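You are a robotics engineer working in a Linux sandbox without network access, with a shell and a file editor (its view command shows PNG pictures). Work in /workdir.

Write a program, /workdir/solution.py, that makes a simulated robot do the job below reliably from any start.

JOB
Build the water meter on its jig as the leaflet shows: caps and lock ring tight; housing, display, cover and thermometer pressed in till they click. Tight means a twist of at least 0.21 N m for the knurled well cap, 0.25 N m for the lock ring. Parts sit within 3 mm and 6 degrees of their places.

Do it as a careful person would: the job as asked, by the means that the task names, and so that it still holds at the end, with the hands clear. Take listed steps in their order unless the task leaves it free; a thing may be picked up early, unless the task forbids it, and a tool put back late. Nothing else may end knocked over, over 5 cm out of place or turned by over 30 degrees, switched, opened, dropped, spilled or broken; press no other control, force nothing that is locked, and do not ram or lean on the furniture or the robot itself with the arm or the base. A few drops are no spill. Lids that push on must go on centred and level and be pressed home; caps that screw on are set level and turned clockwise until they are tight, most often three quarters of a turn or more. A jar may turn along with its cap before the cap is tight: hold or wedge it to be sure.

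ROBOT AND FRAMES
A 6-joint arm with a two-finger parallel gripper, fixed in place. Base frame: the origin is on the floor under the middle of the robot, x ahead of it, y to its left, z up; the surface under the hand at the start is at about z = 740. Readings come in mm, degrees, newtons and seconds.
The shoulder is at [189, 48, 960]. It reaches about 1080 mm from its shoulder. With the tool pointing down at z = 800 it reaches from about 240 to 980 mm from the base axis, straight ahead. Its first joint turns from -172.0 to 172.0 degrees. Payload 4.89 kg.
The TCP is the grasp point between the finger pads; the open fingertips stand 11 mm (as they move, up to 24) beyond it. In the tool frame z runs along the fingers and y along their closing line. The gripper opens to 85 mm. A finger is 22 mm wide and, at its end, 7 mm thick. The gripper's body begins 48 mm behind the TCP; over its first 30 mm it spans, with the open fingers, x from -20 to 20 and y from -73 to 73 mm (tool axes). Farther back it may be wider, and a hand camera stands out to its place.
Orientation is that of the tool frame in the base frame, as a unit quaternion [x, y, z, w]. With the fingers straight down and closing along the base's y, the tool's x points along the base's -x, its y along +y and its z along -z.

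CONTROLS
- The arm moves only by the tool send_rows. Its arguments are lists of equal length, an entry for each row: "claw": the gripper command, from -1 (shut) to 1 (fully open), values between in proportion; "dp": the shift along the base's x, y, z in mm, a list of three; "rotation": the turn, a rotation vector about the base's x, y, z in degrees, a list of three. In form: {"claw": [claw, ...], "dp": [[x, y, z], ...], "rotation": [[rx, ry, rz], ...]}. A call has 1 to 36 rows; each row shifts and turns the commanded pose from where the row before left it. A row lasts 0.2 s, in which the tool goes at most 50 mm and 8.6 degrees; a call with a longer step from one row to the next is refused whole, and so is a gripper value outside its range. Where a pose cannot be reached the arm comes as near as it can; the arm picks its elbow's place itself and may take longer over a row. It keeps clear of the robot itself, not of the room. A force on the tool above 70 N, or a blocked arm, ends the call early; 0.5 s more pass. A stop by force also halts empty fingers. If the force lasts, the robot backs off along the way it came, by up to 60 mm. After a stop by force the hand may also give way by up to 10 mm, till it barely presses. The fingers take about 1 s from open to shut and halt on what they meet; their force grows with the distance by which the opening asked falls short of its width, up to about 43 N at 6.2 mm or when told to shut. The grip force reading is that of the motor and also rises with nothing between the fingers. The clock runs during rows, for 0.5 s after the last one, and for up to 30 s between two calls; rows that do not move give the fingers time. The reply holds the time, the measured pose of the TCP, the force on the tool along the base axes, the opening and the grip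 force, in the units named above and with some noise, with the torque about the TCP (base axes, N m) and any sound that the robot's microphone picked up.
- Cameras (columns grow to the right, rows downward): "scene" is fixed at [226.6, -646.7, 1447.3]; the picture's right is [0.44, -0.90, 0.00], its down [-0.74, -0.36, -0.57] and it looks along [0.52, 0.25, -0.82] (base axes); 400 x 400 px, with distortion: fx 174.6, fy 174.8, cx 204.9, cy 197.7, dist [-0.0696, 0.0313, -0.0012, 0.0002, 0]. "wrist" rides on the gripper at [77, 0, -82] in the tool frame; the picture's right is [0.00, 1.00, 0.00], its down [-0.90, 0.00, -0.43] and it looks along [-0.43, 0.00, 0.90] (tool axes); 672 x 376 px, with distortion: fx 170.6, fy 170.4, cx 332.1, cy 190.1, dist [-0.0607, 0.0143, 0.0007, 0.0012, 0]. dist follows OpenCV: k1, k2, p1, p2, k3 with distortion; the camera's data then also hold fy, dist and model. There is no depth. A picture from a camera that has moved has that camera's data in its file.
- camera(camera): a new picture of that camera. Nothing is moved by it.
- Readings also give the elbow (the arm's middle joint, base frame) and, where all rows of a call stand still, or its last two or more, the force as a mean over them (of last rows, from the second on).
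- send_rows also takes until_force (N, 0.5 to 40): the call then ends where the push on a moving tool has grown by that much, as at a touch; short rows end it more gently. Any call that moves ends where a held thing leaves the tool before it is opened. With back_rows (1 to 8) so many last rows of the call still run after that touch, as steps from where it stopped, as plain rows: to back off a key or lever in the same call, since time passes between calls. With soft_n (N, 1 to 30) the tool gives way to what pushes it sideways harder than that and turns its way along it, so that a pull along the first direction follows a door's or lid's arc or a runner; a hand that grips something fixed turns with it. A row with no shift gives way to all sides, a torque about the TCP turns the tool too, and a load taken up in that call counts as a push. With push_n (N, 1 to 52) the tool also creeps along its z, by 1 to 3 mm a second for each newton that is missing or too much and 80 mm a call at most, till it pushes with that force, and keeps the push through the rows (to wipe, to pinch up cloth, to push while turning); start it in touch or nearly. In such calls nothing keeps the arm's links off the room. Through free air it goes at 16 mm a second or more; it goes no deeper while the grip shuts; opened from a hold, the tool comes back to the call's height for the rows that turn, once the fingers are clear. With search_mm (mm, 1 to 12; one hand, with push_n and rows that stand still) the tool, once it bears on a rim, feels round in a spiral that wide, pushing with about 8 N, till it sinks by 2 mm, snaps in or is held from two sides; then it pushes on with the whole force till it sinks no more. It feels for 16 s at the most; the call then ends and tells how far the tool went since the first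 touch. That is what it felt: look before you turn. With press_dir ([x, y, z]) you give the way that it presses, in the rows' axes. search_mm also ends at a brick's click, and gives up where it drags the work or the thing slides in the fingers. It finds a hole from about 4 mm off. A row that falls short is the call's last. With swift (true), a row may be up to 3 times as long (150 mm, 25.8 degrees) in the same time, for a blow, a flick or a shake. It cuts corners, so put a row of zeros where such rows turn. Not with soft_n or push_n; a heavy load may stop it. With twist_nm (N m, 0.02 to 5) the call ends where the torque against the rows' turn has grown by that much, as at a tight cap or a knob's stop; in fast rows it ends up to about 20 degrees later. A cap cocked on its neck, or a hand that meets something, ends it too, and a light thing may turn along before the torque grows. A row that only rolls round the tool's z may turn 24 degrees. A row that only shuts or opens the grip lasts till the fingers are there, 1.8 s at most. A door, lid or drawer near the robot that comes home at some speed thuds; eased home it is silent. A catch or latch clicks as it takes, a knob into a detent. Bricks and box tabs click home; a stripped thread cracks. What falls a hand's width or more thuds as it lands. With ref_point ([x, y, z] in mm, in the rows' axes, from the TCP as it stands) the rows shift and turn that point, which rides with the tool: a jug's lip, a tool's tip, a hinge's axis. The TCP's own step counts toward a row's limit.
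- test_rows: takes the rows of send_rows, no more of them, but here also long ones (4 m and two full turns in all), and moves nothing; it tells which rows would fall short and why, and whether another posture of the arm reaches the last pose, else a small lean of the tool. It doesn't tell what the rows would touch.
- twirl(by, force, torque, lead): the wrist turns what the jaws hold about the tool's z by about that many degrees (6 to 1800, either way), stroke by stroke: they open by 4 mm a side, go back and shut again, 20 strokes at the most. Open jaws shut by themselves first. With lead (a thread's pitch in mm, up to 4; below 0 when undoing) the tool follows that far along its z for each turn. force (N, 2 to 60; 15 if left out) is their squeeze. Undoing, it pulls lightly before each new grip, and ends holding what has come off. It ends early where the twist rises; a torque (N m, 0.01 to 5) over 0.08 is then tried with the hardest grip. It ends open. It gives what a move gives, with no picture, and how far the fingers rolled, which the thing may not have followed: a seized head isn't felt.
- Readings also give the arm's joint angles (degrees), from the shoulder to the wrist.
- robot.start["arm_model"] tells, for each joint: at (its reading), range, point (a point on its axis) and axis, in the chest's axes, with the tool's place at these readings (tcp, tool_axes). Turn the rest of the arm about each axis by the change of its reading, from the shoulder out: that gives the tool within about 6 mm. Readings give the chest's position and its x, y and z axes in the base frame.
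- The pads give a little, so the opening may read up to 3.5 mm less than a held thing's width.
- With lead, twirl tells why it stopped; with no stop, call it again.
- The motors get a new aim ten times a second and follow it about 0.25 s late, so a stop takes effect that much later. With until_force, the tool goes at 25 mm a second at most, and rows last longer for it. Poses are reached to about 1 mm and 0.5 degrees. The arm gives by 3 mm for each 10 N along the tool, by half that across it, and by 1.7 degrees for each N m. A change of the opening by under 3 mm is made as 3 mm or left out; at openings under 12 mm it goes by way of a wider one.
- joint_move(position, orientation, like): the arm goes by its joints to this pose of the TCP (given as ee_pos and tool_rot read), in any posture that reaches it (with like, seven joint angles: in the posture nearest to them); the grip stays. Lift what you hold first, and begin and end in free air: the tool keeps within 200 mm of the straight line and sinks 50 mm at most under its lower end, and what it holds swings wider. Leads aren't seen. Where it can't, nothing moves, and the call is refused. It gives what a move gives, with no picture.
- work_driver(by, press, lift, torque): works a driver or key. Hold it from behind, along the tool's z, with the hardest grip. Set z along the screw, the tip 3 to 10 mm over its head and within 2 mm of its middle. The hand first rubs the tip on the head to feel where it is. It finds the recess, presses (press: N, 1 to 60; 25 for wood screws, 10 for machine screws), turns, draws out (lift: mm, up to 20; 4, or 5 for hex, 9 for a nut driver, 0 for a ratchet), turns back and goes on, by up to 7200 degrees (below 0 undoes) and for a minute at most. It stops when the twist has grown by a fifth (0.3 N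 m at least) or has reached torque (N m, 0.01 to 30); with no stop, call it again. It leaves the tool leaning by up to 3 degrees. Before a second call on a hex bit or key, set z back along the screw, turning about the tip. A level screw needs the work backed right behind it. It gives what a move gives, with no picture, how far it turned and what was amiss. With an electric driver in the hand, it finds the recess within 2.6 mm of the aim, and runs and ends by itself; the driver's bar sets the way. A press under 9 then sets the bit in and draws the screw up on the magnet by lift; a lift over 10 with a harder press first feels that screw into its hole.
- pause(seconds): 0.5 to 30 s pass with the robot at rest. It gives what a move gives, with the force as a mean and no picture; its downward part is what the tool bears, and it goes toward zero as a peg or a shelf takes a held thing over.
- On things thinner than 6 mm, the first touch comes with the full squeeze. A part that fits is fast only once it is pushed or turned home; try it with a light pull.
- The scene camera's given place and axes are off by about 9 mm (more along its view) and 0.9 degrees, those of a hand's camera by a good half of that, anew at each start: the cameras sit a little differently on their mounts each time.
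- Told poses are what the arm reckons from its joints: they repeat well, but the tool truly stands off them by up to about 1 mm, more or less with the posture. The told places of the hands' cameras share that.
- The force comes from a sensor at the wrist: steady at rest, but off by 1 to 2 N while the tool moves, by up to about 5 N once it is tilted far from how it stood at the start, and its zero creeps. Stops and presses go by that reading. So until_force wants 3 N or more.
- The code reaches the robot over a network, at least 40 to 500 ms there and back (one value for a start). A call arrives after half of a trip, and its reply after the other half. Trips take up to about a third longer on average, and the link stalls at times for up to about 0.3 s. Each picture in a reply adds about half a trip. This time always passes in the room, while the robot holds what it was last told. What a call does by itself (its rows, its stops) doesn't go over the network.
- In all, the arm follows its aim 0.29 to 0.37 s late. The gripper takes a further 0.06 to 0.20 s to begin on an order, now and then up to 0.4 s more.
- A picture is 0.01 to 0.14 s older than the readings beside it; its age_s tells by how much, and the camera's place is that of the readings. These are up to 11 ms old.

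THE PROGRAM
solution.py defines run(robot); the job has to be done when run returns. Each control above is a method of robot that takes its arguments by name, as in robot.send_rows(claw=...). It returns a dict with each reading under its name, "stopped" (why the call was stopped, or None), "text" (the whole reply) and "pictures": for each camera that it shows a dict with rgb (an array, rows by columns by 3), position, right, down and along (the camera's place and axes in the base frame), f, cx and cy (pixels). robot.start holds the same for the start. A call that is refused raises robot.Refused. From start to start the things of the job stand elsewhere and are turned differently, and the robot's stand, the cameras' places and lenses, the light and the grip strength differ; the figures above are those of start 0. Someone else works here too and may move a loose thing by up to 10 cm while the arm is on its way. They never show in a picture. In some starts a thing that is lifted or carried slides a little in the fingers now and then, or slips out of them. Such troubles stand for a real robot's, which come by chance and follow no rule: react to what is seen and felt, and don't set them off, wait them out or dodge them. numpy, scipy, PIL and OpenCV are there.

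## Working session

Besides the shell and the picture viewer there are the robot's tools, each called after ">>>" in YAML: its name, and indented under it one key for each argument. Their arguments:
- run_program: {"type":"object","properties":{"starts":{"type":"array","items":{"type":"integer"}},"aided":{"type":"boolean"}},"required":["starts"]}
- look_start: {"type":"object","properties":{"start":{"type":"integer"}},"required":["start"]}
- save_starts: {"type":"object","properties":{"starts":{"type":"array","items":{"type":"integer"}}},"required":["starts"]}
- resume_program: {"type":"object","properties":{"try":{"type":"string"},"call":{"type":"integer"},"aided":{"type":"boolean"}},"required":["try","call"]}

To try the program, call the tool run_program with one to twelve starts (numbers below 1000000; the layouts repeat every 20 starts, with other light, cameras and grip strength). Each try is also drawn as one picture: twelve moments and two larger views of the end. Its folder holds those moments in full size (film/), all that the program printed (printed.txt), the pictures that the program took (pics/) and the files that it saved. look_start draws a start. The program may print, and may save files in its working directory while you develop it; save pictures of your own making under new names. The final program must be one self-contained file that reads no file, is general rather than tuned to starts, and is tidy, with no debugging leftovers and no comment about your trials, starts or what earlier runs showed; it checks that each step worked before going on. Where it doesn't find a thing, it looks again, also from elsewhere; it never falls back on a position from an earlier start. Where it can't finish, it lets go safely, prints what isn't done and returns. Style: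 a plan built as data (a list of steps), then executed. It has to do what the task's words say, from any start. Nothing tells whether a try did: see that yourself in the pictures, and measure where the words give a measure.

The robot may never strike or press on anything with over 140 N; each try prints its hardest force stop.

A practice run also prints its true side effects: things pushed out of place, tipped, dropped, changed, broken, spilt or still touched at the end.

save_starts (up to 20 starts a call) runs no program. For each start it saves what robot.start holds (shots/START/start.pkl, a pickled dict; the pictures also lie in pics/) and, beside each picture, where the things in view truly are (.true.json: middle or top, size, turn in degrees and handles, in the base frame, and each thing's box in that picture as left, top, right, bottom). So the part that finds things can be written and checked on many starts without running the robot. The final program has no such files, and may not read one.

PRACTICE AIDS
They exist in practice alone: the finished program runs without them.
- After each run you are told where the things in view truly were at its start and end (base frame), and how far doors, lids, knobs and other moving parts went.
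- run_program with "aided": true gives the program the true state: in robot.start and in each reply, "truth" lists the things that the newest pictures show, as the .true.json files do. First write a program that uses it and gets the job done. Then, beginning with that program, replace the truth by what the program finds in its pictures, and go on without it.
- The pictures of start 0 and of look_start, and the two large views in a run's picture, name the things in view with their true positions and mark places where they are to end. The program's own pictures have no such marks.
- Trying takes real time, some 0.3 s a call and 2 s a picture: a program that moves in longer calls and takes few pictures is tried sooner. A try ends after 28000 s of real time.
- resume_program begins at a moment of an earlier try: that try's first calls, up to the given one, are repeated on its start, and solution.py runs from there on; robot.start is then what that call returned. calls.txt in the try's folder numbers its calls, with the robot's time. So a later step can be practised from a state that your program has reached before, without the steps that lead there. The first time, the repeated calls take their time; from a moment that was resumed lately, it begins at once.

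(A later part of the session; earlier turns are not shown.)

```bash
cd /workdir/dev; cat src/g_fitter.py
```

```text
# ---------------------------------------------------------------- looking about

HEADROOM = 14               # kept under the hand and its load on the way
TALLEST = 62                # no loose part is taller

# Places of the camera in the jig's frame, each with the hand's turn and tilt.
OVERVIEWS = ((0, -110, 350), (0, -30, 260), (-150, -150, 350), (150, -150, 350), (0, 60, 400))
JIG_VIEWS = ((50, -50, 185, 60, 0), (60, -90, 140, 40, 30), (0, -10, 180, 0, 0),
             (-60, -90, 140, -40, 30), (-50, -50, 185, -60, 0))
SWEEPS = (
    ((150, -180, 205, 0, 0), (350, -180, 205, 0, 0), (350, -30, 205, 0, 0), (150, -30, 205, 0, 0), *JIG_VIEWS,
     (-150, -30, 205, 0, 0), (-350, -30, 205, 0, 0), (-350, -180, 205, 0, 0), (-150, -180, 205, 0, 0)),
    (*((x, -190, 190, -70, 0) for x in (-450, -270, -90, 90, 270)),
     *((x, -10, 190, 70, 0) for x in (440, 270, 90, -90, -270))))


class Scout:
    """Takes the hand about over the bench, and finds things there."""

    def __init__(self, robot):
        self.arm = Arm(robot)
        self.scene = None
        self.load = self.held = None        # the part in the hand, and its pose in the tool frame
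        self.leeway = 0                     # how much the fingers may open where they set it down

    def needed_height(self, hand, relief, opening):
        """How high the hand has to be there to clear everything, also a part that has been moved."""
        points = [hand_points(round(width)) for width in (self.arm.width, opening)]
        if self.load:
            points.append(self.held(self.load.kind.points(3)))
        points = hand(np.vstack(points))
        return hand.p[2] - min(relief.gap(points, 20) - HEADROOM, points[:, 2].min() - BENCH_Z - TALLEST)

    def travel(self, goal, opening=None):
        """Goes straight up, over whatever is in the way, and straight down to the goal."""
        arm, relief = self.arm, self.scene.relief()
        route = [arm.aim, *arm.path(arm.aim, goal, 30)]
        heights = maximum_filter([max(pose.p[2], self.needed_height(pose, relief, opening or arm.width))
                                  for pose in route], 3, mode="nearest")
        heights = np.minimum(np.maximum.accumulate(heights), np.maximum.accumulate(heights[::-1])[::-1])
        route = [Pose((*pose.p[:2], height), pose.R) for pose, height in zip(route, heights)]
        if heights[0] > arm.aim.p[2] + 3:
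            arm.move(route[0])
        arm.opening = opening or arm.opening
        arm.move(*route[1:])
        if heights[-1] > goal.p[2] + 3:
            arm.move(goal)

    def look_from(self, x, y, z, yaw=0, tilt=0):
        """A picture from that place in the jig's frame, or from as near as the hand can get."""
        R = self.scene.frame.R @ pointing(90 + yaw, tilt)
        hand = Pose(self.scene.frame((x, y, z)) - R @ TOLD_MOUNT.p, R)
        relief = self.scene.relief()
        for _ in range(40):
            hand += Z * max(0, self.needed_height(hand, relief, 85) - hand.p[2])
            excess = Posture(hand).stretch - np.clip(Posture(hand).stretch, REACH[0] + 50, REACH[1] - 15)
            if excess:
                hand -= (excess + np.sign(excess)) * unit((hand.p - SHOULDER) * (1, 1, 0))
            elif relief.by_wall(hand.p, *Posture(hand).joints):
                hand -= 15 * relief.frame.R[:, 1]
            else:
                break
        with suppress(OutOfReach):
            self.travel(hand, 85)
        return self.arm.look()

    def look_round(self, point):
        """Close pictures of a point from three sides."""
        spot = self.scene.frame.inverse(point)
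        return [self.look_from(*(spot + turn(Z * yaw) @ (0, -65, 90)), yaw, 30) for yaw in (-70, 0, 70)]

    def take_bearings(self, kinds):
        """Finds the jig, the camera's true mount, the trays and the parts."""
        arm = self.arm
        pictures = arm.reading["pictures"]
        bench = find_bench([View(pictures["scene"], Camera()), View(pictures["wrist"], arm.wrist_camera)])
        self.scene = scene = Scene(bench)
        for place in OVERVIEWS:
            jig = find_jig([self.look_from(*place)], bench)
            if jig.score > GOOD:
                break
        else:
            raise Trouble("the jig is not in sight")
        scene.jig.pose, views = jig.pose, []
        for sweep in SWEEPS:
            views += [self.look_from(*place) for place in sweep]
            calibrate(arm.wrist_camera, [scene.jig], views, (8, 6, 5, 4, 4, 3, 3, 2, 2, 1.5, 1))
            if scene.find_furniture(views):
                break
        else:
            raise Trouble("the trays and the leaflet are not all in sight")
        calibrate(arm.wrist_camera, [scene.jig, *scene.trays], views, (2, 1.5, 1, 1))
        scene.parts = [Thing(kind) for kind in (*kinds, HOLDER)]
        scene.assign([find for kind in scene.lost_kinds() if kind.stands
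                      for find in scene.upright_finds(kind, views, scene.bench, BENCH_HALF)], SURE)
        hunches = self.search(scene.lost_kinds(), views, scene.bench, BENCH_HALF)
        self.search_bench([kind for kind in scene.lost_kinds() if kind.holds], SWEEPS[1:], hunches)

    def search(self, kinds, views, frame, half):
        """Takes a close look where the pictures hint at lost parts. Gives all that it made out there."""
        scene, close = self.scene, []
        for kind in filter(scene.lost, kinds):
            hints = [*(scene.upright_finds(kind, views, frame, half) if kind.stands else ()),
                     *scene.toppled_finds(kind, views, frame, half)]
            for place in scene.leads(hints, 2 + len(scene.lost(kind))):
                if scene.lost(kind):
                    close += scene.inspect(kind, place, self.look_round(place))
                    scene.assign(close, GOOD)
        return close

    def search_bench(self, kinds, sweeps, hunches):
        """Searches the whole bench; for what stays lost, the best of the weak finds has to do."""
        for sweep in sweeps:
            if any(map(self.scene.lost, kinds)):
                views = [self.look_from(*place) for place in sweep]
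                hunches = hunches + self.search(kinds, views, self.scene.bench, BENCH_HALF)
        self.scene.assign(hunches, FAIR)


# ---------------------------------------------------------------- fitting parts

ATTEMPTS = 7
GENTLE = 4.5                # the jaws are asked for this much less than the part's width
STROKE = 135                # the last joint turns this far to either side when screwing
LEAD = 2 / 360              # the threads' advance per degree
SEATED = Slack((0.7, 0.7, 3), (2, 2, 2))
IN_HAND = Slack((0.5, 0.5, 0.3), (0, 0, 0))


class Step(NamedTuple):
    kind: Kind
    seat: tuple                 # where the part's foot ends, in the jig's frame
    fastening: str = ""         # "screw", "click", or nothing for a part that is just set in
    travel: float = 0           # how far the fastening takes it down from where it first rests
    twist: float = 0            # N m at which it counts as tight
    any_grasp: bool = True      # whether a leaning hand may fit it


class Fitter(Scout):
    """Fetches parts and fits them."""

    def seat(self, step):
        return self.scene.frame @ Pose(step.seat)

    def install(self, step):
        loose = [part for part in self.scene.parts if part.kind is step.kind and not part.seated]
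        part, shunned, searches = max(loose, key=lambda part: bool(part.pose)), [], 0
        for _ in range(ATTEMPTS):
            try:
                self.free_hand()
                self.locate(part, step)
                if not self.is_in_seat(part.pose, step, step.travel):
                    self.insert(step, self.fetch(part, step, shunned))
                {"screw": self.screw, "click": self.click, "": self.let_go}[step.fastening](step)
                self.check(part, step)
                return
            except Trouble as trouble:
                print(f"{step.kind.name}: {trouble}")
                searches += isinstance(trouble, Lost)
                if searches == 2:
                    break
        raise Trouble(f"the {step.kind.name} could not be fitted")

    def is_in_seat(self, pose, step, above=0):
        offset = pose.p - self.seat(step).p
        return np.hypot(*offset[:2]) < 2.5 and -2.5 < offset[2] < above + 2.2 and pose.tilt < 6

    def sight_in_seat(self, part, step, views):
        return best_of(self.scene.judged(step.kind, self.seat(step) + Z * above, views, SEATED, part)
                       for above in {0, step.travel})

    def locate(self, part, step):
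        """Looks for a lost part: in its seat, round its last place, then all over the bench."""
        scene, kind, hunches = self.scene, part.kind, []
        if not part.pose and part.last_seen is not None:
            place = np.r_[part.last_seen[:2], scene.relief().at(part.last_seen, 10) + 10]
            views = self.look_round(place)
            find = self.sight_in_seat(part, step, views)
            if find.score > GOOD and self.is_in_seat(find.pose, step, step.travel):
                part.pose = find.pose
                return
            hunches = scene.inspect(kind, place, views)
            scene.assign(hunches, GOOD)
            hunches += self.search([kind], views, Pose((*place[:2], BENCH_Z), scene.frame.R), (130, 130))
        if not part.pose:
            self.search_bench([kind], SWEEPS, hunches)
        if not part.pose:
            raise Lost(f"the {kind.name} is nowhere in sight")

    def plan(self, part, step, shunned, done):
        """The next move: to the seat, or else to a free spot from which to take it anew.

        Firm grasps come before shallow ones, and no kind of move that is in `done` is made twice.
        """
        kind, relief = part.kind, self.scene.relief(part)
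        goals = {"seat": twins(kind, self.seat(step)), **parking_poses(kind, self.scene.frame, relief)}
        for shallow, way in product((False, True), goals):
            if (shallow, way) not in done:
                options = grasps(kind, shallow, way == "seat" and not step.any_grasp)
                move = best_move(options, twins(kind, part.pose), goals[way], relief, shunned)
                if move.grasp:
                    return move, (shallow, way)
        part.lose()
        raise Trouble("there is no room to take it")

    def fetch(self, part, step, shunned):
        """Takes the part in a grasp that suits its seat. Gives the move that is planned for it."""
        done = []
        for _ in range(8):
            move, (shallow, way) = self.plan(part, step, shunned, done)
            try:
                taken = self.pick(part, move, shunned)
            except OutOfReach:
                shunned.append(move.pick.hand.R)
                raise
            if taken and way == "seat":
                return move
            if taken:
                self.park(move.place)
                done += [(False, way), (shallow, way)]
        raise Trouble("no grasp suits its seat")

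    def pick(self, part, move, shunned):
        """Takes a last look at the part and grips it. Tells if it did, or the plan needs renewing."""
        arm, kind, hand, expected = self.arm, part.kind, move.pick.hand, part.pose
        up = unit(Z - hand.R[2, 1] * hand.R[:, 1])
        depth = expected(kind.points())[:, 2].max() - hand(hand_points(move.pick.opening))[:, 2].min()
        self.travel(hand + up * (depth + 18), move.pick.opening)
        slack = STANDING if expected.tilt < 1 else Slack((2, 2, 0.5), (1, 1, 4))
        find = self.scene.judged(kind, expected, [arm.look()], slack, part)
        if find.score < FAIR / min(2, 1 + part.doubts):
            part.doubts += 1
            part.lose()
            raise Trouble("it is not where it was")
        part.pose, change = find.pose, find.pose @ expected.inverse
        if np.linalg.norm(change(hand.p) - hand.p) > 3 or np.linalg.norm(turn_of(change.R)) > 8:
            return False
        hand = change @ hand
        arm.move(hand + up * (depth + 3))
        arm.feel(hand.p - arm.aim.p - Z * (1.5 if expected.tilt > 45 else 0), 5, 4)
        reached = arm.pose.p[2] - hand.p[2] < 1.8
        if reached:
            arm.grip(max(0, move.grasp.width - GENTLE))
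        if not reached or abs(arm.width - move.grasp.width) > 2.5:
            arm.grip(move.pick.opening)
            arm.move(hand + up * (depth + 18))
            shunned.append(hand.R)
            part.lose()
            raise Trouble("the fingers did not close on it" if reached else "something is in the fingers' way")
        self.load, part.pose, arm.holding = part, None, True
        self.held = move.grasp.held + (hand.p - arm.pose.p) @ hand.R * (1, 0, 1)
        return True

    def lower(self, goal):
        """Brings the load over its goal and feels it down. Tells whether it came to rest."""
        kind = self.load.kind
        below = self.scene.relief().at(level_grid(Pose(goal.p), (kind.radius + 3,) * 2, 2), 1).max()
        lift = max(0, below - goal(kind.points())[:, 2].min()) + 10
        self.travel(goal @ self.held.inverse + Z * lift)
        return self.arm.feel(-Z * (lift + 5), step=3)

    def allow_for_slide(self, slide):
        """Looks whether the load has slid that far down in the fingers, and notes it if so."""
        view, kind = self.arm.look(), self.load.kind
        cover = [(hand_solids(view.width)[:-2], view.hand), *self.scene.cover(view.hand(self.held.p))]
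        poses = [view.hand @ self.held - Z * down for down in (0, slide)]
        firm, slid = (match(kind, fit(kind, pose, [view], IN_HAND, (1.5, 1), cover), [view], cover) for pose in poses)
        if slid > max(firm + 0.05, FAIR):
            self.held = view.hand.inverse @ poses[1]

    def load_height(self, goal):
        return (self.arm.pose @ self.held).p[2] - goal.p[2]

    def insert(self, step, move):
        """Sets the load into its seat, feeling for the way in if it catches on a rim."""
        arm, goal = self.arm, move.place.hand @ move.grasp.held
        self.leeway = move.place.opening - move.grasp.width
        arm.clicked = False
        if not self.lower(goal):
            raise Trouble("nothing was felt where it should rest")
        for force, options in ((6, {"soft_n": 1}), (8, {"search_mm": 4}), (6, {"soft_n": 1}), (0, None)):
            if 1.5 < self.load_height(goal) - step.travel < 15:
                self.allow_for_slide(self.load_height(goal) - step.travel)
            if force and self.load_height(goal) > step.travel + 1.5:
                arm.push(force, 12, **options)
        if self.load_height(goal) > step.travel + 2.2:
            raise Trouble("it does not go in")

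    def park(self, stance):
        """Sets the load down on the bench and looks how it has come to lie."""
        part, self.leeway = self.load, 14
        self.lower(stance.hand @ self.held)
        self.let_go()
        part.lose()
        self.scene.assign(self.scene.inspect(part.kind, part.last_seen, self.look_round(part.last_seen)), FAIR)
        if not part.pose:
            raise Trouble("it did not stay where it was set down")

    def let_go(self, step=None):
        arm = self.arm
        if self.load:
            if arm.reading["ft_force"][2] - arm.idle_force > 4:
                arm.push(2)
            self.load.pose, self.load = arm.pose @ self.held, None
            arm.open(self.leeway)

    def free_hand(self):
        """After a failure: parks a part that is still held, or notes where it was lost."""
        part, arm = self.load, self.arm
        if part and arm.holding and arm.width > arm.opening + 2.5:
            relief = self.scene.relief()
            for goals in parking_poses(part.kind, self.scene.frame, relief).values():
                stance = best_stance(Grasp(0, self.held, round(arm.width)), goals, relief)
                if stance.hand:
                    return self.park(stance)
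            raise Trouble("there is no room to set it down")
        if part:
            part.last_seen, self.load = (arm.pose @ self.held).p, None

    def screw(self, step):
        """Turns a cap or ring clockwise, stroke by stroke, until it is tight."""
        arm, seat, hold = self.arm, self.seat(step), step.kind.holds[0]
        hand = seat + Z * (step.travel + hold.level + 1 - BITE + tip_depth(hold.width))
        hand.R = pointing(Posture(Pose(hand.p, FINGERS_DOWN)).swing + STROKE)
        holding, free = bool(self.load), step.travel / LEAD - 70
        if holding:
            arm.grip(0)
            arm.push(5, soft_n=1)
            self.load.pose, self.load = seat + Z * step.travel, None
        else:
            free = 0
            self.travel(hand, hold.width + 9)
        for stroke in range(8):
            if stroke or not holding:
                arm.move(hand)
                arm.grip(0)
            try:
                start, roll, room = arm.aim, arm.roll, STROKE + 5 - arm.roll
                fast = np.arange(0, max(1, min(free, room)), 15)
                angles = np.r_[fast[1:], np.arange(fast[-1] + 2, room, 2) if free < room else []]
                stopped = arm.send([start.turned(-Z * angle, seat.p) - Z * angle * LEAD for angle in angles],
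                                   twist_nm=1.3 * step.twist)
                free -= arm.roll - roll
                if stopped and self.tighten(step, seat):
                    return
            finally:
                arm.open(9)
        raise Trouble("it does not get tight")

    def tighten(self, step, seat):
        """Turns on in small steps. Tells whether it bore well over the twist that is asked for."""
        arm, twists = self.arm, [0]
        while len(twists) < 16 and np.mean(twists[-2:]) < 2 * step.twist and arm.roll < 170:
            arm.send([arm.aim.turned(-Z * 40 / step.kind.radius, seat.p)] * 3)
            twists.append(arm.reading["ft_torque"][2])
        return np.convolve(twists, (0.5, 0.5)).max() > 1.5 * step.twist

    def click(self, step):
        """Presses a part home: while holding it, and if that is not enough, from above."""
        arm, top = self.arm, step.kind.solids[0]
        if self.load:
            arm.grip(0)
            self.press((14, 22, 28, 34))
            self.let_go()
        if not arm.clicked:
            opening = 2 * top.half[-1] - 8
            hand = Pose(self.seat(step)(Z * (top.z[1] + tip_depth(opening))), self.scene.frame.R @ pointing(180))
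            self.travel(hand + Z * (step.travel + 10), opening)
            arm.feel(-Z * (step.travel + 14))
            self.press((25, 35, 45, 52))
            arm.push(2)
        if not arm.clicked:
            print(f"{step.kind.name}: no click was heard")

    def press(self, forces):
        for force in forces:
            if not self.arm.clicked:
                self.arm.push(force)

    def check(self, part, step):
        """Looks whether the part sits in its place; if it doesn't seem to, again from three sides."""
        self.arm.move(self.arm.aim + Z * 45)
        find = self.sight_in_seat(part, step, [self.arm.look()])
        if find.score < FAIR or not self.is_in_seat(find.pose, step):
            find = self.sight_in_seat(part, step, self.look_round(part.middle))
        if find.score < FAIR / 2:
            part.lose()
            raise Trouble("it is not in its seat")
        part.pose = find.pose
        if not self.is_in_seat(find.pose, step):
            raise Trouble("it does not sit right")
        part.pose, part.seated = self.seat(step), True

    def stand_clear(self):
        self.free_hand()
        R = self.scene.frame.R @ pointing(90)
        self.travel(Pose(self.scene.frame((0, -200, 260)), R), 85)
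```

```bash
cd /workdir/dev; cat src/f_grasps.py src/h_plan.py src/e_arm.py
```

```text
# ---------------------------------------------------------------- choosing grasps

BITE = 4                    # how far the fingertips reach past the spot that they hold
SHALLOW_BITE = 1            # where there is no room for more
PAD_SPOTS = ((0, 0), (7, 2.3), (-7, 2.3))       # how far aside on the pads that spot may lie, with the cost
STEEPEST = 66               # the hand's greatest lean
# Room round the fingers, the most first: (opening beyond the part's width, margin outside, cost).
LEEWAYS = ((14, 6, 0), (10, 4, 1), (7, 2, 3), (5, 1, 7), (2.5, 1, 12))


class Grasp(NamedTuple):
    cost: float
    held: Pose              # the part in the tool frame
    width: float


class Stance(NamedTuple):
    """A pose of the hand round a part, with the opening that there is room for."""
    cost: float = np.inf
    hand: Pose = None
    opening: float = 0


class Move(NamedTuple):
    cost: float = np.inf
    grasp: Grasp = None
    pick: Stance = None
    place: Stance = None


@lru_cache(maxsize=None)
def grasps(kind, shallow, straight):
    """The ways of holding a part, the best first; with `straight`, only those along its axis."""
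    result = []
    for rank, hold in enumerate(kind.holds):
        leans = (0,) if straight else range(-135, 136, 15)
        spots, yaws = PAD_SPOTS[:1] if straight else PAD_SPOTS, (0, 180) if kind.marks else (0,)
        for lean, (aside, penalty), yaw in product((0,) if hold.turn == ENDWISE else leans, spots, yaws):
            pad = Pose((aside, 0, tip_depth(hold.width) - (SHALLOW_BITE if shallow else BITE)))
            hand = Pose(Z * hold.level, turn(hold.turn) @ pointing(yaw, lean)) @ pad.inverse
            if distance(kind.solids, hand(hand_points(hold.width + 3))).min() > 0.3:
                result.append(Grasp(2 * rank + penalty + abs(lean) / 20, hand.inverse, hold.width))
    return sorted(result, key=lambda grasp: grasp.cost)


def twins(kind, pose):
    """The poses that put a part in the same place, as far as it matters."""
    if not kind.period:
        axis = pose.R[:, 2]
        level = unit(np.cross(Z, axis) + 1e-6 * np.cross(axis, X))
        pose = Pose(pose.p, np.c_[np.cross(level, axis), level, axis])
    return [pose @ Pose(yaw=yaw) for yaw in range(0, 360, 360 if kind.marks else kind.period or 15)]


def awkwardness(hand, relief):
    """What a pose of the hand costs for its leans and its turn; infinite if the arm can't take it."""
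    lean, slope = angle_between(hand.R[:, 2], -Z), abs(hand.R[2, 1])
    if lean > STEEPEST or slope > 0.45:
        return np.inf
    posture, lifted = Posture(hand), Posture(hand + 90 * Z)
    if not (REACH[0] < posture.stretch < REACH[1] and lifted.stretch < REACH[1] + 8 and posture.roll < 155):
        return np.inf
    if relief.by_wall(hand.p, *posture.joints) or relief.gap(posture.joints, 50) < 55:
        return np.inf
    return (lean / 25) ** 2 + 10 * slope + (posture.roll / 110) ** 2


def best_stance(grasp, poses, relief, limit=np.inf, shunned=()):
    """The best stance, if one costs less than `limit`, for holding a part in one of the poses."""
    hands = [pose @ grasp.held.inverse for pose in poses]
    costs = [awkwardness(hand, relief) + sum(8 for R in shunned if np.linalg.norm(turn_of(hand.R @ R.T)) < 40)
             for hand in hands]
    best = Stance()
    for index, (more, margin, penalty) in product(np.argsort(costs), LEEWAYS):
        if costs[index] + penalty < min(best.cost, limit):
            opening = min(85, grasp.width + more)
            if all(relief.gap(hands[index](hand_points(width)), margin) > 0.6 for width in (opening, grasp.width)):
                best = Stance(costs[index] + penalty, hands[index], opening)
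    return best


def best_move(options, starts, goals, relief, shunned):
    """The cheapest of the grasps that has room both at one of the starts and at one of the goals."""
    best = Move()
    for grasp in options:
        if grasp.cost < best.cost:
            pick = best_stance(grasp, starts, relief, best.cost - grasp.cost, shunned)
            if pick.hand:
                place = best_stance(grasp, goals, relief, best.cost - grasp.cost - pick.cost)
                if place.hand:
                    best = Move(grasp.cost + pick.cost + place.cost, grasp, pick, place)
    return best


def parking_poses(kind, frame, relief):
    """Poses on the free bench in front of the jig: standing ones, and ones lying along the pipe."""
    spots = level_grid(frame @ Pose((0, -140, 0)), (80, 50), 10).reshape(-1, 3)
    crowding = sum(relief.at(spots, margin) - BENCH_Z for margin in (20, 35, 50, 65))
    spot = Pose(spots[np.argmin(crowding + np.linalg.norm(spots - spots.mean(0), axis=1) / 20)], frame.R)
    yaws = range(-90, 91, 30) if kind.marks else range(0, 360, 15)
    standing = [spot @ Pose(yaw=yaw) for yaw in yaws if kind.stands]
    lying = [pose for topple, yaw in product(kind.topples[:1], (-20, 0, 20, 160, 180, 200))
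             for pose in twins(kind, spot @ Pose(yaw=yaw) @ kind.resting(topple))]
    return {"standing": standing, "lying": lying}


# ---------------------------------------------------------------- the job

PLAN = [
    Step(STRAINER, (-56, 0, 26.3)),
    Step(CARTRIDGE, (56, 0, 26.3)),
    Step(CAP, (-56, 0, 45), "screw", 6, twist=0.21, any_grasp=False),
    Step(CAP, (56, 0, 45), "screw", 6, twist=0.21, any_grasp=False),
    Step(CHAMBER, (0, 0, 34)),
    Step(IMPELLER, (0, 0, 39.1)),
    Step(SEAL, (0, 0, 62.4), any_grasp=False),
    Step(MAGNET, (0, 0, 84.4)),
    Step(BELL, (0, 0, 67.3)),
    Step(LOCK_RING, (0, 0, 54), "screw", 6, twist=0.25, any_grasp=False),
    Step(SHIELD, (0, 0, 80.2)),
    Step(HOUSING, (0, 0, 80.2), "click", 1.2, any_grasp=False),
    Step(CELL, (0, 27.2, 84.2)),
    Step(CELL, (0, -27.2, 84.2)),
    Step(BOARD, (0, 0, 111.4), any_grasp=False),
    Step(DISPLAY, (0, 0, 113.6), "click", 7.5, any_grasp=False),
    Step(THERMOMETER, (81.2, 0, 44.5), "click", 1.3),
    Step(COVER, (0, 0, 96.3), "click", 1.4, any_grasp=False),
]


def run(robot):
    fitter, to_do = Fitter(robot), list(PLAN)
    try:
        fitter.take_bearings([step.kind for step in PLAN])
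        while to_do:
            fitter.install(to_do[0])
            to_do.pop(0)
    except Trouble as trouble:
        print(f"Stopped: {trouble}.")
    try:
        if fitter.scene:
            fitter.stand_clear()
    except Trouble as trouble:
        print(f"While standing clear: {trouble}.")
    print("Not done: " + ", ".join(step.kind.name for step in to_do) if to_do else "The water meter is built.")


# ---------------------------------------------------------------- the arm

FINGERS_DOWN = np.diag([-1.0, 1.0, -1.0])
TOLD_MOUNT = Pose((77, 0, -82), turn(Y * -25.47) @ turn(Z * 90))
SHOULDER = np.array([60, 0, 960])
REACH = (190, 800)          # from the shoulder to the forearm's end


def pointing(yaw, tilt=0):
    """A hand orientation: yaw 0 has the camera on the -x side, and a positive tilt lowers it."""
    return turn(Z * yaw) @ turn(Y * -tilt) @ FINGERS_DOWN


def yaw_and_lean(R):
    """Splits a hand orientation into a turn about the vertical and a lean that follows it."""
    axis = np.cross(-Z, R[:, 2])
    lean = unit(axis) * angle_between(-Z, R[:, 2])
    return heading((turn(-lean) @ R @ FINGERS_DOWN)[:, 0]), lean


class Posture:
    """How the arm stands for a pose of the hand: its first and last joint, and the wrist's links."""

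    def __init__(self, hand):
        wrist = hand(Z * -242)
        out = wrist - SHOULDER
        self.swing = heading(out) - np.degrees(np.arcsin(133.3 / max(np.hypot(*out[:2]), 134)))
        across = turn(Z * self.swing) @ Y
        link = unit(np.cross(hand.R[:, 2], across))
        self.roll = angle_between(-link, hand.R[:, 0])
        self.joints = np.array([wrist, wrist - 100 * link, wrist - 100 * link - 133.3 * across])
        self.stretch = np.linalg.norm(self.joints[-1] - SHOULDER)


class Arm:
    """Moves the hand and keeps the newest readings."""

    def __init__(self, robot):
        self.robot = robot
        self.wrist_camera = Camera()
        self.clicked = self.holding = False
        self.note(robot.start)
        self.aim, self.opening, self.idle_force = self.pose, self.width, 0

    def note(self, reading):
        self.reading = reading
        self.pose = Pose(reading["ee_pos"], Rotation.from_quat(reading["tool_rot"]).as_matrix())
        self.width, self.roll = reading["width"], reading["joint angles"][6]
        self.clicked |= any(sound in reading["text"].partition("heard")[2] for sound in ("snap", "click"))

    @staticmethod
    def path(start, goal, step):
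        """Poses from start to goal, turning the way that keeps the last joint within its range."""
        (yaw, lean), (last_yaw, last_lean) = yaw_and_lean(start.R), yaw_and_lean(goal.R)
        turning = wrap(last_yaw - yaw)
        if abs(turning) > 15:
            swing, last_swing = Posture(start).swing, Posture(goal).swing
            turning = last_swing + wrap(last_yaw - last_swing) - swing - wrap(yaw - swing)
        angle = abs(turning) + np.linalg.norm(last_lean - lean)
        count = int(np.ceil(max(np.linalg.norm(goal.p - start.p) / step, angle / 8, 1)))
        return [Pose(start.p + s * (goal.p - start.p), turn(lean + s * (last_lean - lean)) @ pointing(yaw + s * turning))
                for s in np.arange(1, count + 1) / count]

    def send(self, poses, **options):
        """Runs through the poses, a row each. Tells whether something stopped it early."""
        for first in range(0, len(poses), 36):
            chain = [self.aim, *poses[first:first + 36]]
            try:
                self.note(self.robot.send_rows(
                    claw=[float(np.clip(self.opening / 42.5 - 1, -1, 1))] * (len(chain) - 1),
                    dp=[(b.p - a.p).tolist() for a, b in zip(chain, chain[1:])],
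                    rotation=[turn_of(b.R @ a.R.T).tolist() for a, b in zip(chain, chain[1:])], **options))
            except self.robot.Refused as refusal:
                raise Trouble(f"a move was refused ({refusal})")
            self.aim = chain[-1]
            if self.reading["stopped"] or "out of reach" in self.reading["text"]:
                self.aim = self.pose
                if self.holding and "left the tool" in (self.reading["stopped"] or ""):
                    self.holding = False
                    raise Trouble("it slipped out of the fingers")
                return True
        return False

    def follow(self):
        """Draws the reckoned aim toward the measured pose, so that errors don't add up."""
        miss = self.pose.p - self.aim.p
        share = 0.6 if np.linalg.norm(miss) < 1.2 else 1
        self.aim = self.aim.turned(0.5 * turn_of(self.pose.R @ self.aim.R.T), self.aim.p) + share * miss

    def move(self, *goals):
        poses = []
        for goal in goals:
            poses += self.path(poses[-1] if poses else self.aim, goal, 40)
        if self.send(poses + poses[-1:]):
            if "out of reach" in self.reading["text"]:
                raise OutOfReach("it is out of the arm's reach")
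            raise Trouble(f"the arm was stopped ({self.reading['stopped']})")
        self.follow()
        self.idle_force = self.reading["ft_force"][2]

    def feel(self, shift, force=4, step=2):
        """Moves until it touches something with that force. Tells whether it did."""
        return self.send(self.path(self.aim, self.aim + shift, step), until_force=force)

    def push(self, force, rows=8, **options):
        self.send([self.aim] * rows, push_n=float(np.clip(force + self.idle_force, 1, 52)),
                  press_dir=[0, 0, -1], **options)
        self.aim = self.pose

    def grip(self, opening):
        self.opening = opening
        self.send([self.aim] * 3)

    def open(self, more):
        self.holding = False
        self.grip(self.width + more)
        self.follow()

    def look(self):
        view = View(self.robot.camera(camera="wrist")["pictures"]["wrist"], self.wrist_camera, width=self.width)
        view.hand = view.told @ TOLD_MOUNT.inverse
        return view
```

```bash
cd /workdir/dev; cat src/d_scene.py src/b_models.py
```

```text
# ---------------------------------------------------------------- the scene

# Matches that settle where a thing is from afar and from near, and that do if nothing is better.
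SURE, GOOD, FAIR = 0.5, 0.38, 0.22


@dataclass(eq=False)
class Thing:
    kind: Kind
    pose: Pose = None           # None while it is lost or in the hand
    last_seen: np.ndarray = None
    seated: bool = False
    doubts: int = 0             # how often it was hard to make out just before taking it

    @property
    def middle(self):
        return self.pose(Z * self.kind.height / 2)

    def lose(self):
        self.pose, self.last_seen = None, self.middle


class Find(NamedTuple):
    score: float
    kind: Kind
    pose: Pose
    extent: int = 1             # how many edge points the score rests on

    @property
    def middle(self):
        return self.pose(Z * self.kind.height / 2)

    @property
    def weight(self):
        """Between rival poses, the one that explains more edges has the advantage."""
        return self.score * self.extent ** (1 / 3)

    def doubted(self, share):
        return self._replace(score=self.score * share)


def best_of(finds):
    return max(finds, key=lambda find: find.score)


def weightiest(finds):
    return max(finds, key=lambda find: find.weight)


class Relief:
    """The heights of things over the bench, on a millimetre grid."""
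    HALF = np.array([700, 560])
    BESIDE = 220                # furniture beyond the bench's ends may be that high

    def __init__(self, bench, things):
        self.frame, self.widened = bench, {}
        self.heights = np.full(2 * self.HALF + 1, BENCH_Z + self.BESIDE, np.float32)
        self.heights[self.HALF[0] - BENCH_HALF[0]:self.HALF[0] + BENCH_HALF[0]] = BENCH_Z
        for thing in things:
            points = thing.pose(thing.kind.points())
            np.maximum.at(self.heights, self.cells(points), points[:, 2].astype(np.float32))

    def by_wall(self, *points):
        """Whether a hand or wrist at one of the points could touch the wall behind the bench."""
        return self.frame.inverse(points)[:, 1].max() > WORKING_DEPTH

    def cells(self, points):
        xy = np.clip(self.frame.inverse(points)[..., :2], -self.HALF, self.HALF) + self.HALF
        return tuple(np.moveaxis(np.round(xy).astype(int), -1, 0))

    def at(self, points, margin):
        """The greatest height within `margin` of each point."""
        if margin not in self.widened:
            shape = cv2.MORPH_ELLIPSE if margin < 10 else cv2.MORPH_RECT
            self.widened[margin] = cv2.dilate(self.heights, cv2.getStructuringElement(shape, (2 * margin + 1,) * 2))
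        return self.widened[margin][self.cells(points)]

    def gap(self, points, margin):
        """How far the points could sink before one came within `margin` of a thing's side."""
        return np.min(points[:, 2] - self.at(points, margin))


def nearest_views(views, point, count=4):
    showing = [view for view in views if view.shows(point[None])[0]]
    return sorted(showing, key=lambda view: np.linalg.norm(view.pose.p - point))[:count]


def best_fit(kind, seeds, views, slack=STANDING):
    poses = [fit(kind, seed, views, slack) for seed in seeds]
    return best_of([Find(0, kind, None)] + [Find(match(kind, pose, views), kind, pose) for pose in poses])


def print_contrast(kind, pose, views):
    """Positive where the print on a part's top lies as this pose has it, negative where reversed."""
    spots = np.c_[kind.marks, np.full(len(kind.marks), kind.height)]
    return np.mean([sign * weight * view.sample(view.rgb, view.project(pose(spots * (sign, sign, 1) + Y * aside)))
                    for view, sign, (aside, weight) in product(views, (1, -1), ((0, 6), (5, -3), (-5, -3)))])


def slot_contrast(kind, pose, views):
    """Positive where the slots in a part's wall lie as this pose has them, negative where reversed."""
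    rim, normals = loop(kind.solids[0].half, 1)
    total = 0
    for view, (sign, z) in product(views, ((1, kind.slots), (-1, kind.height - kind.slots))):
        facing = normals @ unit(pose.inverse(view.pose.p) - Z * kind.height / 2) > 0.3
        brightness = view.sample(view.rgb, view.project(pose(rim + Z * z))).mean(1)
        total += sign * np.abs(brightness - np.roll(brightness, 1))[facing].sum()
    return total


def find_bench(views):
    """A level frame in the middle of the blue mat, with y pointing away from the robot."""
    grid = level_grid(Pose((600, -200, BENCH_Z)), (1000, 1100), 10)
    mat = np.max([view.sample(view.paint("mat") & view.clear, view.project(grid)) for view in views], 0)
    finds = []
    for yaw in range(0, 180, 3):
        xy = level_grid(Pose(yaw=-yaw), (700, 700), 10)[..., :2]
        border = sum(weight * inside(np.add(BENCH_HALF, more), xy) for more, weight in ((0, 1), (-120, -0.6), (60, -0.3)))
        scores = cv2.filter2D(mat, -1, np.float32(border), borderType=cv2.BORDER_CONSTANT)
        finds.append(Find(scores.max(), None, Pose(grid.reshape(-1, 3)[scores.argmax()], yaw=yaw)))
    bench = best_of(finds).pose
    return bench if bench.R[:, 1] @ bench.p > 0 else bench @ Pose(yaw=180)


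def find_jig(views, bench):
    seeds = propose(JIG.solids[0], views, bench, (260, 260), np.arange(-24, 25, 4), 5, 3)
    return best_fit(JIG, seeds, views, Slack((9, 9, 0), (0, 0, 5)))


class Scene:
    """What is known to be on the bench."""

    def __init__(self, bench):
        self.bench = bench
        self.jig = Thing(JIG, bench @ Pose((0, -60, 0)))
        self.trays, self.fixtures, self.parts = [], [], []
        self.leaflet = None

    @property
    def frame(self):
        return Pose((*self.jig.pose.p[:2], BENCH_Z), self.jig.pose.R)

    def relief(self, without=None):
        things = (self.jig, *self.trays, *self.fixtures, *self.parts)
        return Relief(self.bench, [thing for thing in things if thing.pose and thing is not without])

    def ground(self, point):
        """The height of the tray, the jig's plate or the bench under a point."""
        floors = [(tray.kind.solids[1], tray.pose) for tray in self.trays] + [(JIG.solids[0], self.jig.pose)]
        return BENCH_Z + sum(floor.z[1] for floor, pose in floors if inside(floor.half, pose.inverse(point)[:2]))

    def cover(self, point, without=None):
        """The things near a point, which may hide something there."""
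        return [(thing.kind.solids, thing.pose) for thing in (self.jig, *self.parts) if thing.pose
                and thing is not without and np.linalg.norm(thing.middle - point) < thing.kind.radius + 70]

    def find_furniture(self, views):
        """Looks for the trays and the leaflet. Tells whether it found them."""
        finds = []
        for kind, side in ((WHITE_TRAY, 1), (DARK_TRAY, -1)):
            top = kind.solids[0]._replace(top=kind.solids[1].top, hole=())
            seeds = propose(top, views, self.frame @ Pose((300 * side, -60, 0)), (270, 230),
                            np.arange(-30, 31, 2), 3, 3)
            finds.append(best_fit(kind, seeds, views))
        seeds = propose(Solid((LEAFLET.solids[0].half[0], 20), (0, 0), "light"), views,
                        self.frame @ Pose((0, 130, 0)), (450, 80), np.arange(-10, 11, 1), 3, 3)
        seeds = [seed @ Pose((0, -20, 0), turn(X * LEAFLET_LEAN)) for seed in seeds]
        leaflet = best_fit(LEAFLET, seeds, views, Slack((20, 9, 0), (0, 0, 3))).pose
        if not leaflet or min(find.score for find in finds) < FAIR / 2:
            return False
        self.trays = [Thing(find.kind, find.pose) for find in finds]
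        self.leaflet, self.fixtures = leaflet, [Thing(LEAFLET, leaflet @ Pose(X * aside)) for aside in (-60, 60)]
        return True

    def is_free(self, kind, pose):
        """Whether a thing could be there: on the bench, not behind the leaflet and not cutting into another."""
        x, y, _ = self.bench.inverse(pose.p)
        if not inside(np.subtract(BENCH_HALF, 12), (x, y)) or y > WORKING_DEPTH:
            return False
        along, _, before = self.leaflet.inverse(pose.p)
        if abs(along) < LEAFLET.solids[0].half[0] - 20 and before < 3:
            return False
        points, normals, _ = skin(kind.solids, 3)
        points = pose(points - 2 * normals)
        return all(np.mean(distance(solids, place.inverse(points)) < -0.5) < 0.03
                   for solids, place in self.cover(pose.p))

    def judged(self, kind, pose, views, slack, without=None):
        """A pose fitted to the pictures nearest to it, with its match."""
        views = nearest_views(views, pose(Z * kind.height / 2))
        if not views:
            return Find(0, kind, pose)
        cover = self.cover(pose.p, without)
        pose = fit(kind, pose, views, slack, cover=cover)
        if kind.marks and pose.tilt < 60 and print_contrast(kind, pose, views) < -0.015:
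            pose = pose @ Pose(yaw=180)
        if kind.slots and pose.tilt > 45 and slot_contrast(kind, pose, views) < 0:
            pose = pose @ kind.end_for_end
        marks = agreement(kind, pose, views, cover)
        return Find(marks.mean() * min(1, 0.6 + 0.2 * len(views)), kind, pose, len(marks))

    def free_poses(self, kind, poses, count):
        return islice((pose for pose in poses if self.is_free(kind, pose)), count)

    def grounded(self, pose):
        return pose + Z * (self.ground(pose.p) - pose.p[2])

    def upright_finds(self, kind, views, frame, half):
        for stand in {0, -kind.stand.z[0] if kind.stand else 0}:
            seeds = propose(kind.solids[0], views, frame + Z * (stand or 3), half, np.arange(0, kind.period or 1, 5), 40)
            for seed in self.free_poses(kind, seeds if stand else map(self.grounded, seeds), 6):
                find = self.judged(kind, seed, views, STANDING)
                yield find
                if FAIR / 2 < find.score < (1 if kind.period else SURE):
                    leaning = self.judged(kind, find.pose, views, LOOSE)
                    if leaning.pose.tilt > 3:
                        yield leaning.doubted(0.92 if kind.period else 0.75)

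    def toppled_finds(self, kind, views, frame, half):
        for topple, solid in product(kind.topples, kind.bulk):
            resting = kind.resting(topple)
            points = resting(skin((solid,), 1.2)[0])
            low, high = points.min(0), points.max(0)
            middle, is_round = (low + high) / 2, topple == UPSIDE_DOWN and not kind.period
            widest = high[2] if is_round or kind.period and topple[0] % 90 == 0 else middle[2]
            shadow = Solid(tuple((high - low)[:2 - is_round] / 2), (0, widest), solid.side)
            seeds = propose(shadow, views, frame + 3 * Z, half, np.arange(0, 1 if is_round else 180, 10), 30)
            poses = (self.grounded(seed) @ Pose(yaw=yaw) @ (resting - middle * (1, 1, 0))
                     for seed, yaw in product(seeds, (0, 180)[:2 - is_round]))
            for pose in self.free_poses(kind, poses, 4 if is_round else 10):
                yield self.judged(kind, pose, views, STANDING).doubted(0.9)

    def perched_finds(self, kind, views, frame, half):
        """Upright or askew on top of the jig and what is built on it."""
        top = max(thing.pose.p[2] + thing.kind.height for thing in (self.jig, *self.parts) if thing.pose)
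        for rise in np.arange(20, top - BENCH_Z + 6, 7):
            for seed in propose(kind.solids[0], views, frame + Z * rise, half, np.arange(0, kind.period or 1, 5), 2):
                find = self.judged(kind, seed, views, LOOSE)
                if find.score > FAIR / 2:
                    yield self.judged(kind, find.pose, views, LOOSE).doubted(0.85)

    def polished(self, find, views):
        """Fits a toppled part anew from a little aside, as long as that helps, and lets it lean."""
        kind, find = find.kind, self.judged(find.kind, find.pose, views, STANDING)
        for _ in range(4):
            along, side = (turn(Z * heading(find.pose.R[:, 2])) @ way for way in (X, Y))
            shifts = (3 * along, max(6, kind.radius / 4) * along, max(5, kind.radius / 4) * side)
            poses = [find.pose + sign * shift for shift, sign in product(shifts, (1, -1))]
            poses += [find.pose.turned(Z * angle, find.middle) for angle in (-15, 15, 180)]
            poses += [find.pose.turned(Z * 180, find.pose(Z * np.mean(kind.bulk[0].z)))]
            better = weightiest(self.judged(kind, pose, views, STANDING) for pose in poses)
            if better.weight < 1.02 * find.weight:
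                break
            find = better
        return weightiest([find, self.judged(kind, find.pose, views, LOOSE).doubted(0.92)]).doubted(0.9)

    def inspect(self, kind, place, views):
        """How the part lies at each spot near that place where close pictures may show one."""
        frame, half = Pose((*place[:2], BENCH_Z), self.frame.R), (45, 45)
        finds = list(self.upright_finds(kind, views, frame, half)) if kind.stands else []
        if distance(JIG.solids[1:], self.jig.pose.inverse(np.r_[place[:2], BENCH_Z + 30])) < 45:
            finds += self.perched_finds(kind, views, frame, half)
        toppled = sorted(self.toppled_finds(kind, views, frame, half), key=lambda find: -find.score)
        finds += [self.polished(find, views) for find in toppled[:4]]
        for find in finds[:] if UPSIDE_DOWN in kind.topples else ():
            if find.score > FAIR and abs(find.pose.R[2, 2]) > 0.98:
                spot = self.grounded(Pose(find.middle, yaw=find.pose.yaw))
                poses = [spot @ kind.end_for_end] + [spot] * kind.stands
                finds += [self.judged(kind, pose, views, STANDING) for pose in poses]
        finds = [find for find in finds if self.is_free(kind, find.pose)]
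        return [find for find in finds if find is weightiest(
            rival for rival in finds if np.linalg.norm(rival.middle - find.middle) < 13)]

    def lost(self, kind):
        return [thing for thing in self.parts if thing.kind is kind and not thing.pose]

    def lost_kinds(self):
        return list(dict.fromkeys(thing.kind for thing in self.parts if not thing.pose))

    def assign(self, finds, least):
        """Gives the best finds to lost parts of their kinds."""
        for score, kind, pose in sorted(finds, key=lambda find: -find.score):
            if score > least and self.lost(kind) and self.is_free(kind, pose):
                self.lost(kind)[0].pose = pose
                if kind.stand and abs(pose.p[2] + kind.stand.z[0] - BENCH_Z) < 2:
                    self.fixtures.append(Thing(Kind("stand", (kind.stand,)), pose))

    def leads(self, finds, count):
        """The places of the best few finds that lie apart and are not taken."""
        places = []
        for find in sorted(finds, key=lambda find: -find.score):
            apart = all(np.linalg.norm(find.middle - place) > 25 for place in places)
            if find.score > FAIR / 3 and apart and self.is_free(find.kind, find.pose):
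                places.append(find.middle)
        return places[:count]

# ---------------------------------------------------------------- the things

class Hold(NamedTuple):
    """Where the pads can take a part: how high over its foot, and how wide it is there.

    They close along the part's y, unless `turn` turns the hand away from that.
    """
    level: float
    width: float
    turn: tuple = (0, 0, 0)


ALONG_X, ENDWISE = (0, 0, -90), (90, 0, 0)
ON_SIDE, ON_END, UPSIDE_DOWN = (0, 90, 0), (90, 0, 0), (180, 0, 0)


@dataclass(frozen=True)
class Kind:
    """A kind of thing: its solids (origin under its middle), the first being its telltale top."""
    name: str
    solids: tuple
    holds: tuple = ()           # the best first
    period: int = 0             # turn after which its shape is the same; 0 for a round thing
    marks: tuple = ()           # spots on its top that its print leaves brighter than their opposites
    slots: float = 0            # the height of dark slots round its wall, if they alone tell its ends apart
    stand: Solid = None         # what its tray has for it to stand on
    topples: tuple = (ON_SIDE, UPSIDE_DOWN)     # turns into the other ways in which it can rest
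    stands: bool = True         # whether it stays upright on its foot

    @cached_property
    def height(self):
        return max(s.z[1] for s in self.solids)

    @cached_property
    def radius(self):
        return max(np.linalg.norm(s.half) + np.linalg.norm(s.at) for s in self.solids)

    @cached_property
    def bulk(self):
        """Its painted solids, but for the small ones."""
        sizes = {s: np.prod(s.half * 2) ** (1 / len(s.half)) * (s.z[1] - s.z[0]) for s in self.solids if s.side}
        return [solid for solid, size in sizes.items() if size > 0.35 * max(sizes.values())]

    @cached_property
    def end_for_end(self):
        return Pose(Z * self.height, turn(UPSIDE_DOWN))

    def points(self, step=1.2):
        return skin(self.solids, step)[0]

    def resting(self, topple):
        """Its pose on level ground after that turn, with its middle over the origin."""
        pose = Pose(R=turn(topple))
        return pose - (*pose(Z * self.height / 2)[:2], pose(self.points())[:, 2].min())


def both(solid):
    return solid, solid._replace(at=tuple(-np.array(solid.at)))


JIG = Kind("meter body jig", (
    Solid((104.3, 49.5), (0, 13.8), "light", edges="t"),
    Solid((24.3,), (14, 62.3), "brass", "brass", "th", (21,)),
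    *both(Solid((11,), (40, 52), edges="h", hole=(8.3,), at=(56, 0))),
    Solid((7.9,), (40, 56.2), edges="th", hole=(3.8,), at=(81, 0)),
    *both(Solid((4.7, 19.7), (14, 44.3), edges="t", at=(33, 0))),
    *both(Solid((13, 13), (14, 42), "brass", "brass", "", at=(56, 0))),
    *both(Solid((35, 12), (18, 40), "brass", edges="", at=(68, 0))),
), period=360)
WHITE_TRAY = Kind("head parts tray", (
    Solid((135, 130), (0, 11), edges="t", hole=(132, 127)),
    Solid((132, 127), (0, 4), "light", edges="")), period=180)
DARK_TRAY = Kind("wet parts tray", (
    Solid((135, 130), (0, 11), edges="t", hole=(132, 127)),
    Solid((132, 127), (0, 4), "dark", edges="")), period=180)
HOLDER = Kind("thermometer holder", (Solid((7,), (0, 13), "grey", "grey", hole=(3.5,)),), topples=())
LEAFLET = Kind("leaflet", (Solid((212, 150), (-3, 0), "light", edges="t", at=(0, 150)),), period=360)
LEAFLET_LEAN = 63

STRAINER = Kind("mesh strainer", (Solid((7.5,), (0, 37.5), "grey", "grey"),),
                (Hold(32, 14.7), Hold(25, 14.7), Hold(15, 14.7), Hold(19, 37.5, ENDWISE)), topples=(ON_SIDE,))
CARTRIDGE = Kind("non-return cartridge", (
    Solid((7.4,), (26.5, 37.7), "blue", "blue"), Solid((7.4,), (0, 26.5), "", "grey", "bs")), STRAINER.holds)
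CAP = Kind("knurled well cap", (
    Solid((15.1,), (0, 22.4), "brass", "brass"), Solid((15,), (0, 1), edges="u", hole=(11.7,))),
    (Hold(12, 30.6), Hold(17, 30.6), Hold(11.2, 22.4, ENDWISE)))
CHAMBER = Kind("measuring chamber", (Solid((19.4,), (0, 38), "light", "grey", "tbshu", (16.3,)),),
               (Hold(34.5, 38.4), Hold(22, 38.4), Hold(19, 38, ENDWISE)), slots=11)
IMPELLER = Kind("impeller", (
    Solid((5.9,), (0, 44.3), "orange", "orange", "ts"), Solid((3.5,), (44.3, 53.5), "orange", "orange", "ts"),
    Solid((15,), (0, 20), edges="")), (Hold(39, 12), Hold(34, 12)), topples=((0, 105, 0),))
SEAL = Kind("bowl seal", (Solid((24.9,), (0, 5), "green", "green", hole=(20,)),), (Hold(5, 49.6),),
            stand=Solid((24,), (-10, 0)), topples=())
MAGNET = Kind("drive magnet", (Solid((9,), (0, 9), "dark", "dark", "tbshu", (4.6,)),),
              (Hold(5.5, 17.2), Hold(4.5, 17.2)), topples=(ON_SIDE,))
BELL = Kind("sealing bell", (
    Solid((13.3,), (12.5, 30.5), "grey", "grey", "tbs"), Solid((22,), (5, 12.5), "grey", "grey", "ts"),
    Solid((25,), (0, 5), "grey", "grey")), (Hold(19, 26.9), Hold(25, 26.9), Hold(2.5, 50)), topples=((0, 111, 0), UPSIDE_DOWN))
LOCK_RING = Kind("lock ring", (
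    Solid((29.3,), (0, 24), "brass", "brass", hole=(22.5,)), Solid((29,), (0, 1), edges="u", hole=(26,))),
    (Hold(14, 58.4), Hold(20, 58.4), Hold(12, 24, ENDWISE)))
SHIELD = Kind("shield ring", (Solid((16.7,), (0, 12.3), "grey", "grey", "tbshu", (14.5,)),),
              (Hold(6, 33.4), Hold(10, 33.4)), topples=(ON_SIDE,))
HOUSING = Kind("head housing", (
    Solid((29, 39), (0, 16.2), "blue", "blue", hole=(26.5, 36.5)),
    Solid((26.5, 36.5), (0, 4), edges="h", hole=(17.5,)),
    *both(Solid((9.6,), (4, 15.5), "blue", edges="th", hole=(7.75,), at=(0, 27.5))),
    *both(Solid((3.3,), (4, 31), "", "blue", "s", at=(21.5, 0))),
    *both(Solid((1.8,), (31, 38), edges="", at=(21.5, 0)))),
    (Hold(6, 58, ALONG_X), Hold(12, 58, ALONG_X), Hold(12, 78)), 180, topples=(ON_SIDE, ON_END))
CELL = Kind("lithium cell", (
    Solid((7.15,), (21.8, 23.2), "purple", "purple", "t", (2.6,)), Solid((7.15,), (16.1, 21.8), "", "grey", "bs"),
    Solid((7.15,), (1, 16.1), "", "purple", "bs"), Solid((2.6,), (0, 25), edges="")),
    (Hold(18.5, 14.3), Hold(21.5, 14.3), Hold(15, 14.3), Hold(9, 14.3), Hold(12, 24.5, ENDWISE)), topples=(ON_SIDE,))
BOARD = Kind("meter circuit board", (
    Solid((25.4, 34), (0, 2), "red", "red", "t"),
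    Solid((16, 8.7), (2, 11), "dark", "dark", hole=(13.5, 5.9))),
    (Hold(8.5, 16.8),), 180, stand=Solid((25, 34), (-14, 0)), topples=())
DISPLAY = Kind("display block", (
    Solid((22, 15), (9, 17), "pale", "grey"), Solid((13, 5.5), (0, 9), "", "dark", "b"),
    Solid((18.8, 11), (17, 17.01), edges="t")),
    (Hold(10, 29.9), Hold(14, 29.9), Hold(13, 44, ALONG_X)),
    180, ((4.4, -1), (4.4, 0), (4.4, 1), (-9.7, 1.3)), topples=((37, 0, 0), ON_END, UPSIDE_DOWN))
COVER = Kind("head cover", (
    Solid((29, 39), (38, 40), "dark", "dark", "thu", (19.7, 12.8)), Solid((19.7, 12.8), (38.5, 39.5), edges=""),
    Solid((29, 39), (0, 38), "", "dark", "bs", (26.5, 36.5))),
    (Hold(18, 58, ALONG_X), Hold(29, 58, ALONG_X), Hold(24, 78)),
    180, ((-12, 26), (-6, 26), (0, 26), (6, 26), (12, 26)), topples=(ON_SIDE, ON_END, UPSIDE_DOWN))
THERMOMETER = Kind("plug-in thermometer", (
    Solid((7,), (18.8, 37.5), "yellow", "yellow"), Solid((7,), (16, 18.8), "", "dark", "bs"),
    Solid((7,), (12.5, 16), "", "yellow", "bs"), Solid((2.7,), (0, 12.5), "", "grey", "s")),
    (Hold(28, 14), Hold(32, 14), Hold(23, 14), Hold(17, 14), Hold(5, 5.4), Hold(18.75, 37.5, ENDWISE)),
    stands=False)


def tip_depth(width):
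    """How far the fingertips stand beyond the TCP; the linkage swings them out as they shut."""
    return 24.5 - 57 + np.sqrt(57 ** 2 - (width / 2 - 5.5) ** 2)


def hand_solids(width):
    """The gripper and its camera in the tool frame, whose z runs along the fingers."""
    tip, gap = tip_depth(width), width / 2
    return (*both(Solid((11, 3.5), (tip - 38, tip), at=(0, gap + 3.5))),
            *both(Solid((11, 7), (tip - 38, tip - 17), at=(0, gap + 7))),
            *both(Solid((19, 15), (tip - 75, tip - 38), at=(0, gap + 14))),
            Solid((20, gap + 31), (-80, -48)),
            Solid((47,), (-230, -70)),
            Solid((25, 50), (-112, -68), at=(77, 0)))


@lru_cache(maxsize=None)
def hand_points(width):
    solids = hand_solids(width)
    tips = [(x, side * (width / 2 + y), tip_depth(width)) for x, side, y in product((-11, 11), (-1, 1), (0, 7))]
    return np.vstack([tips, skin(solids[:2], 2.5)[0], skin(solids[2:], 6)[0]])
```

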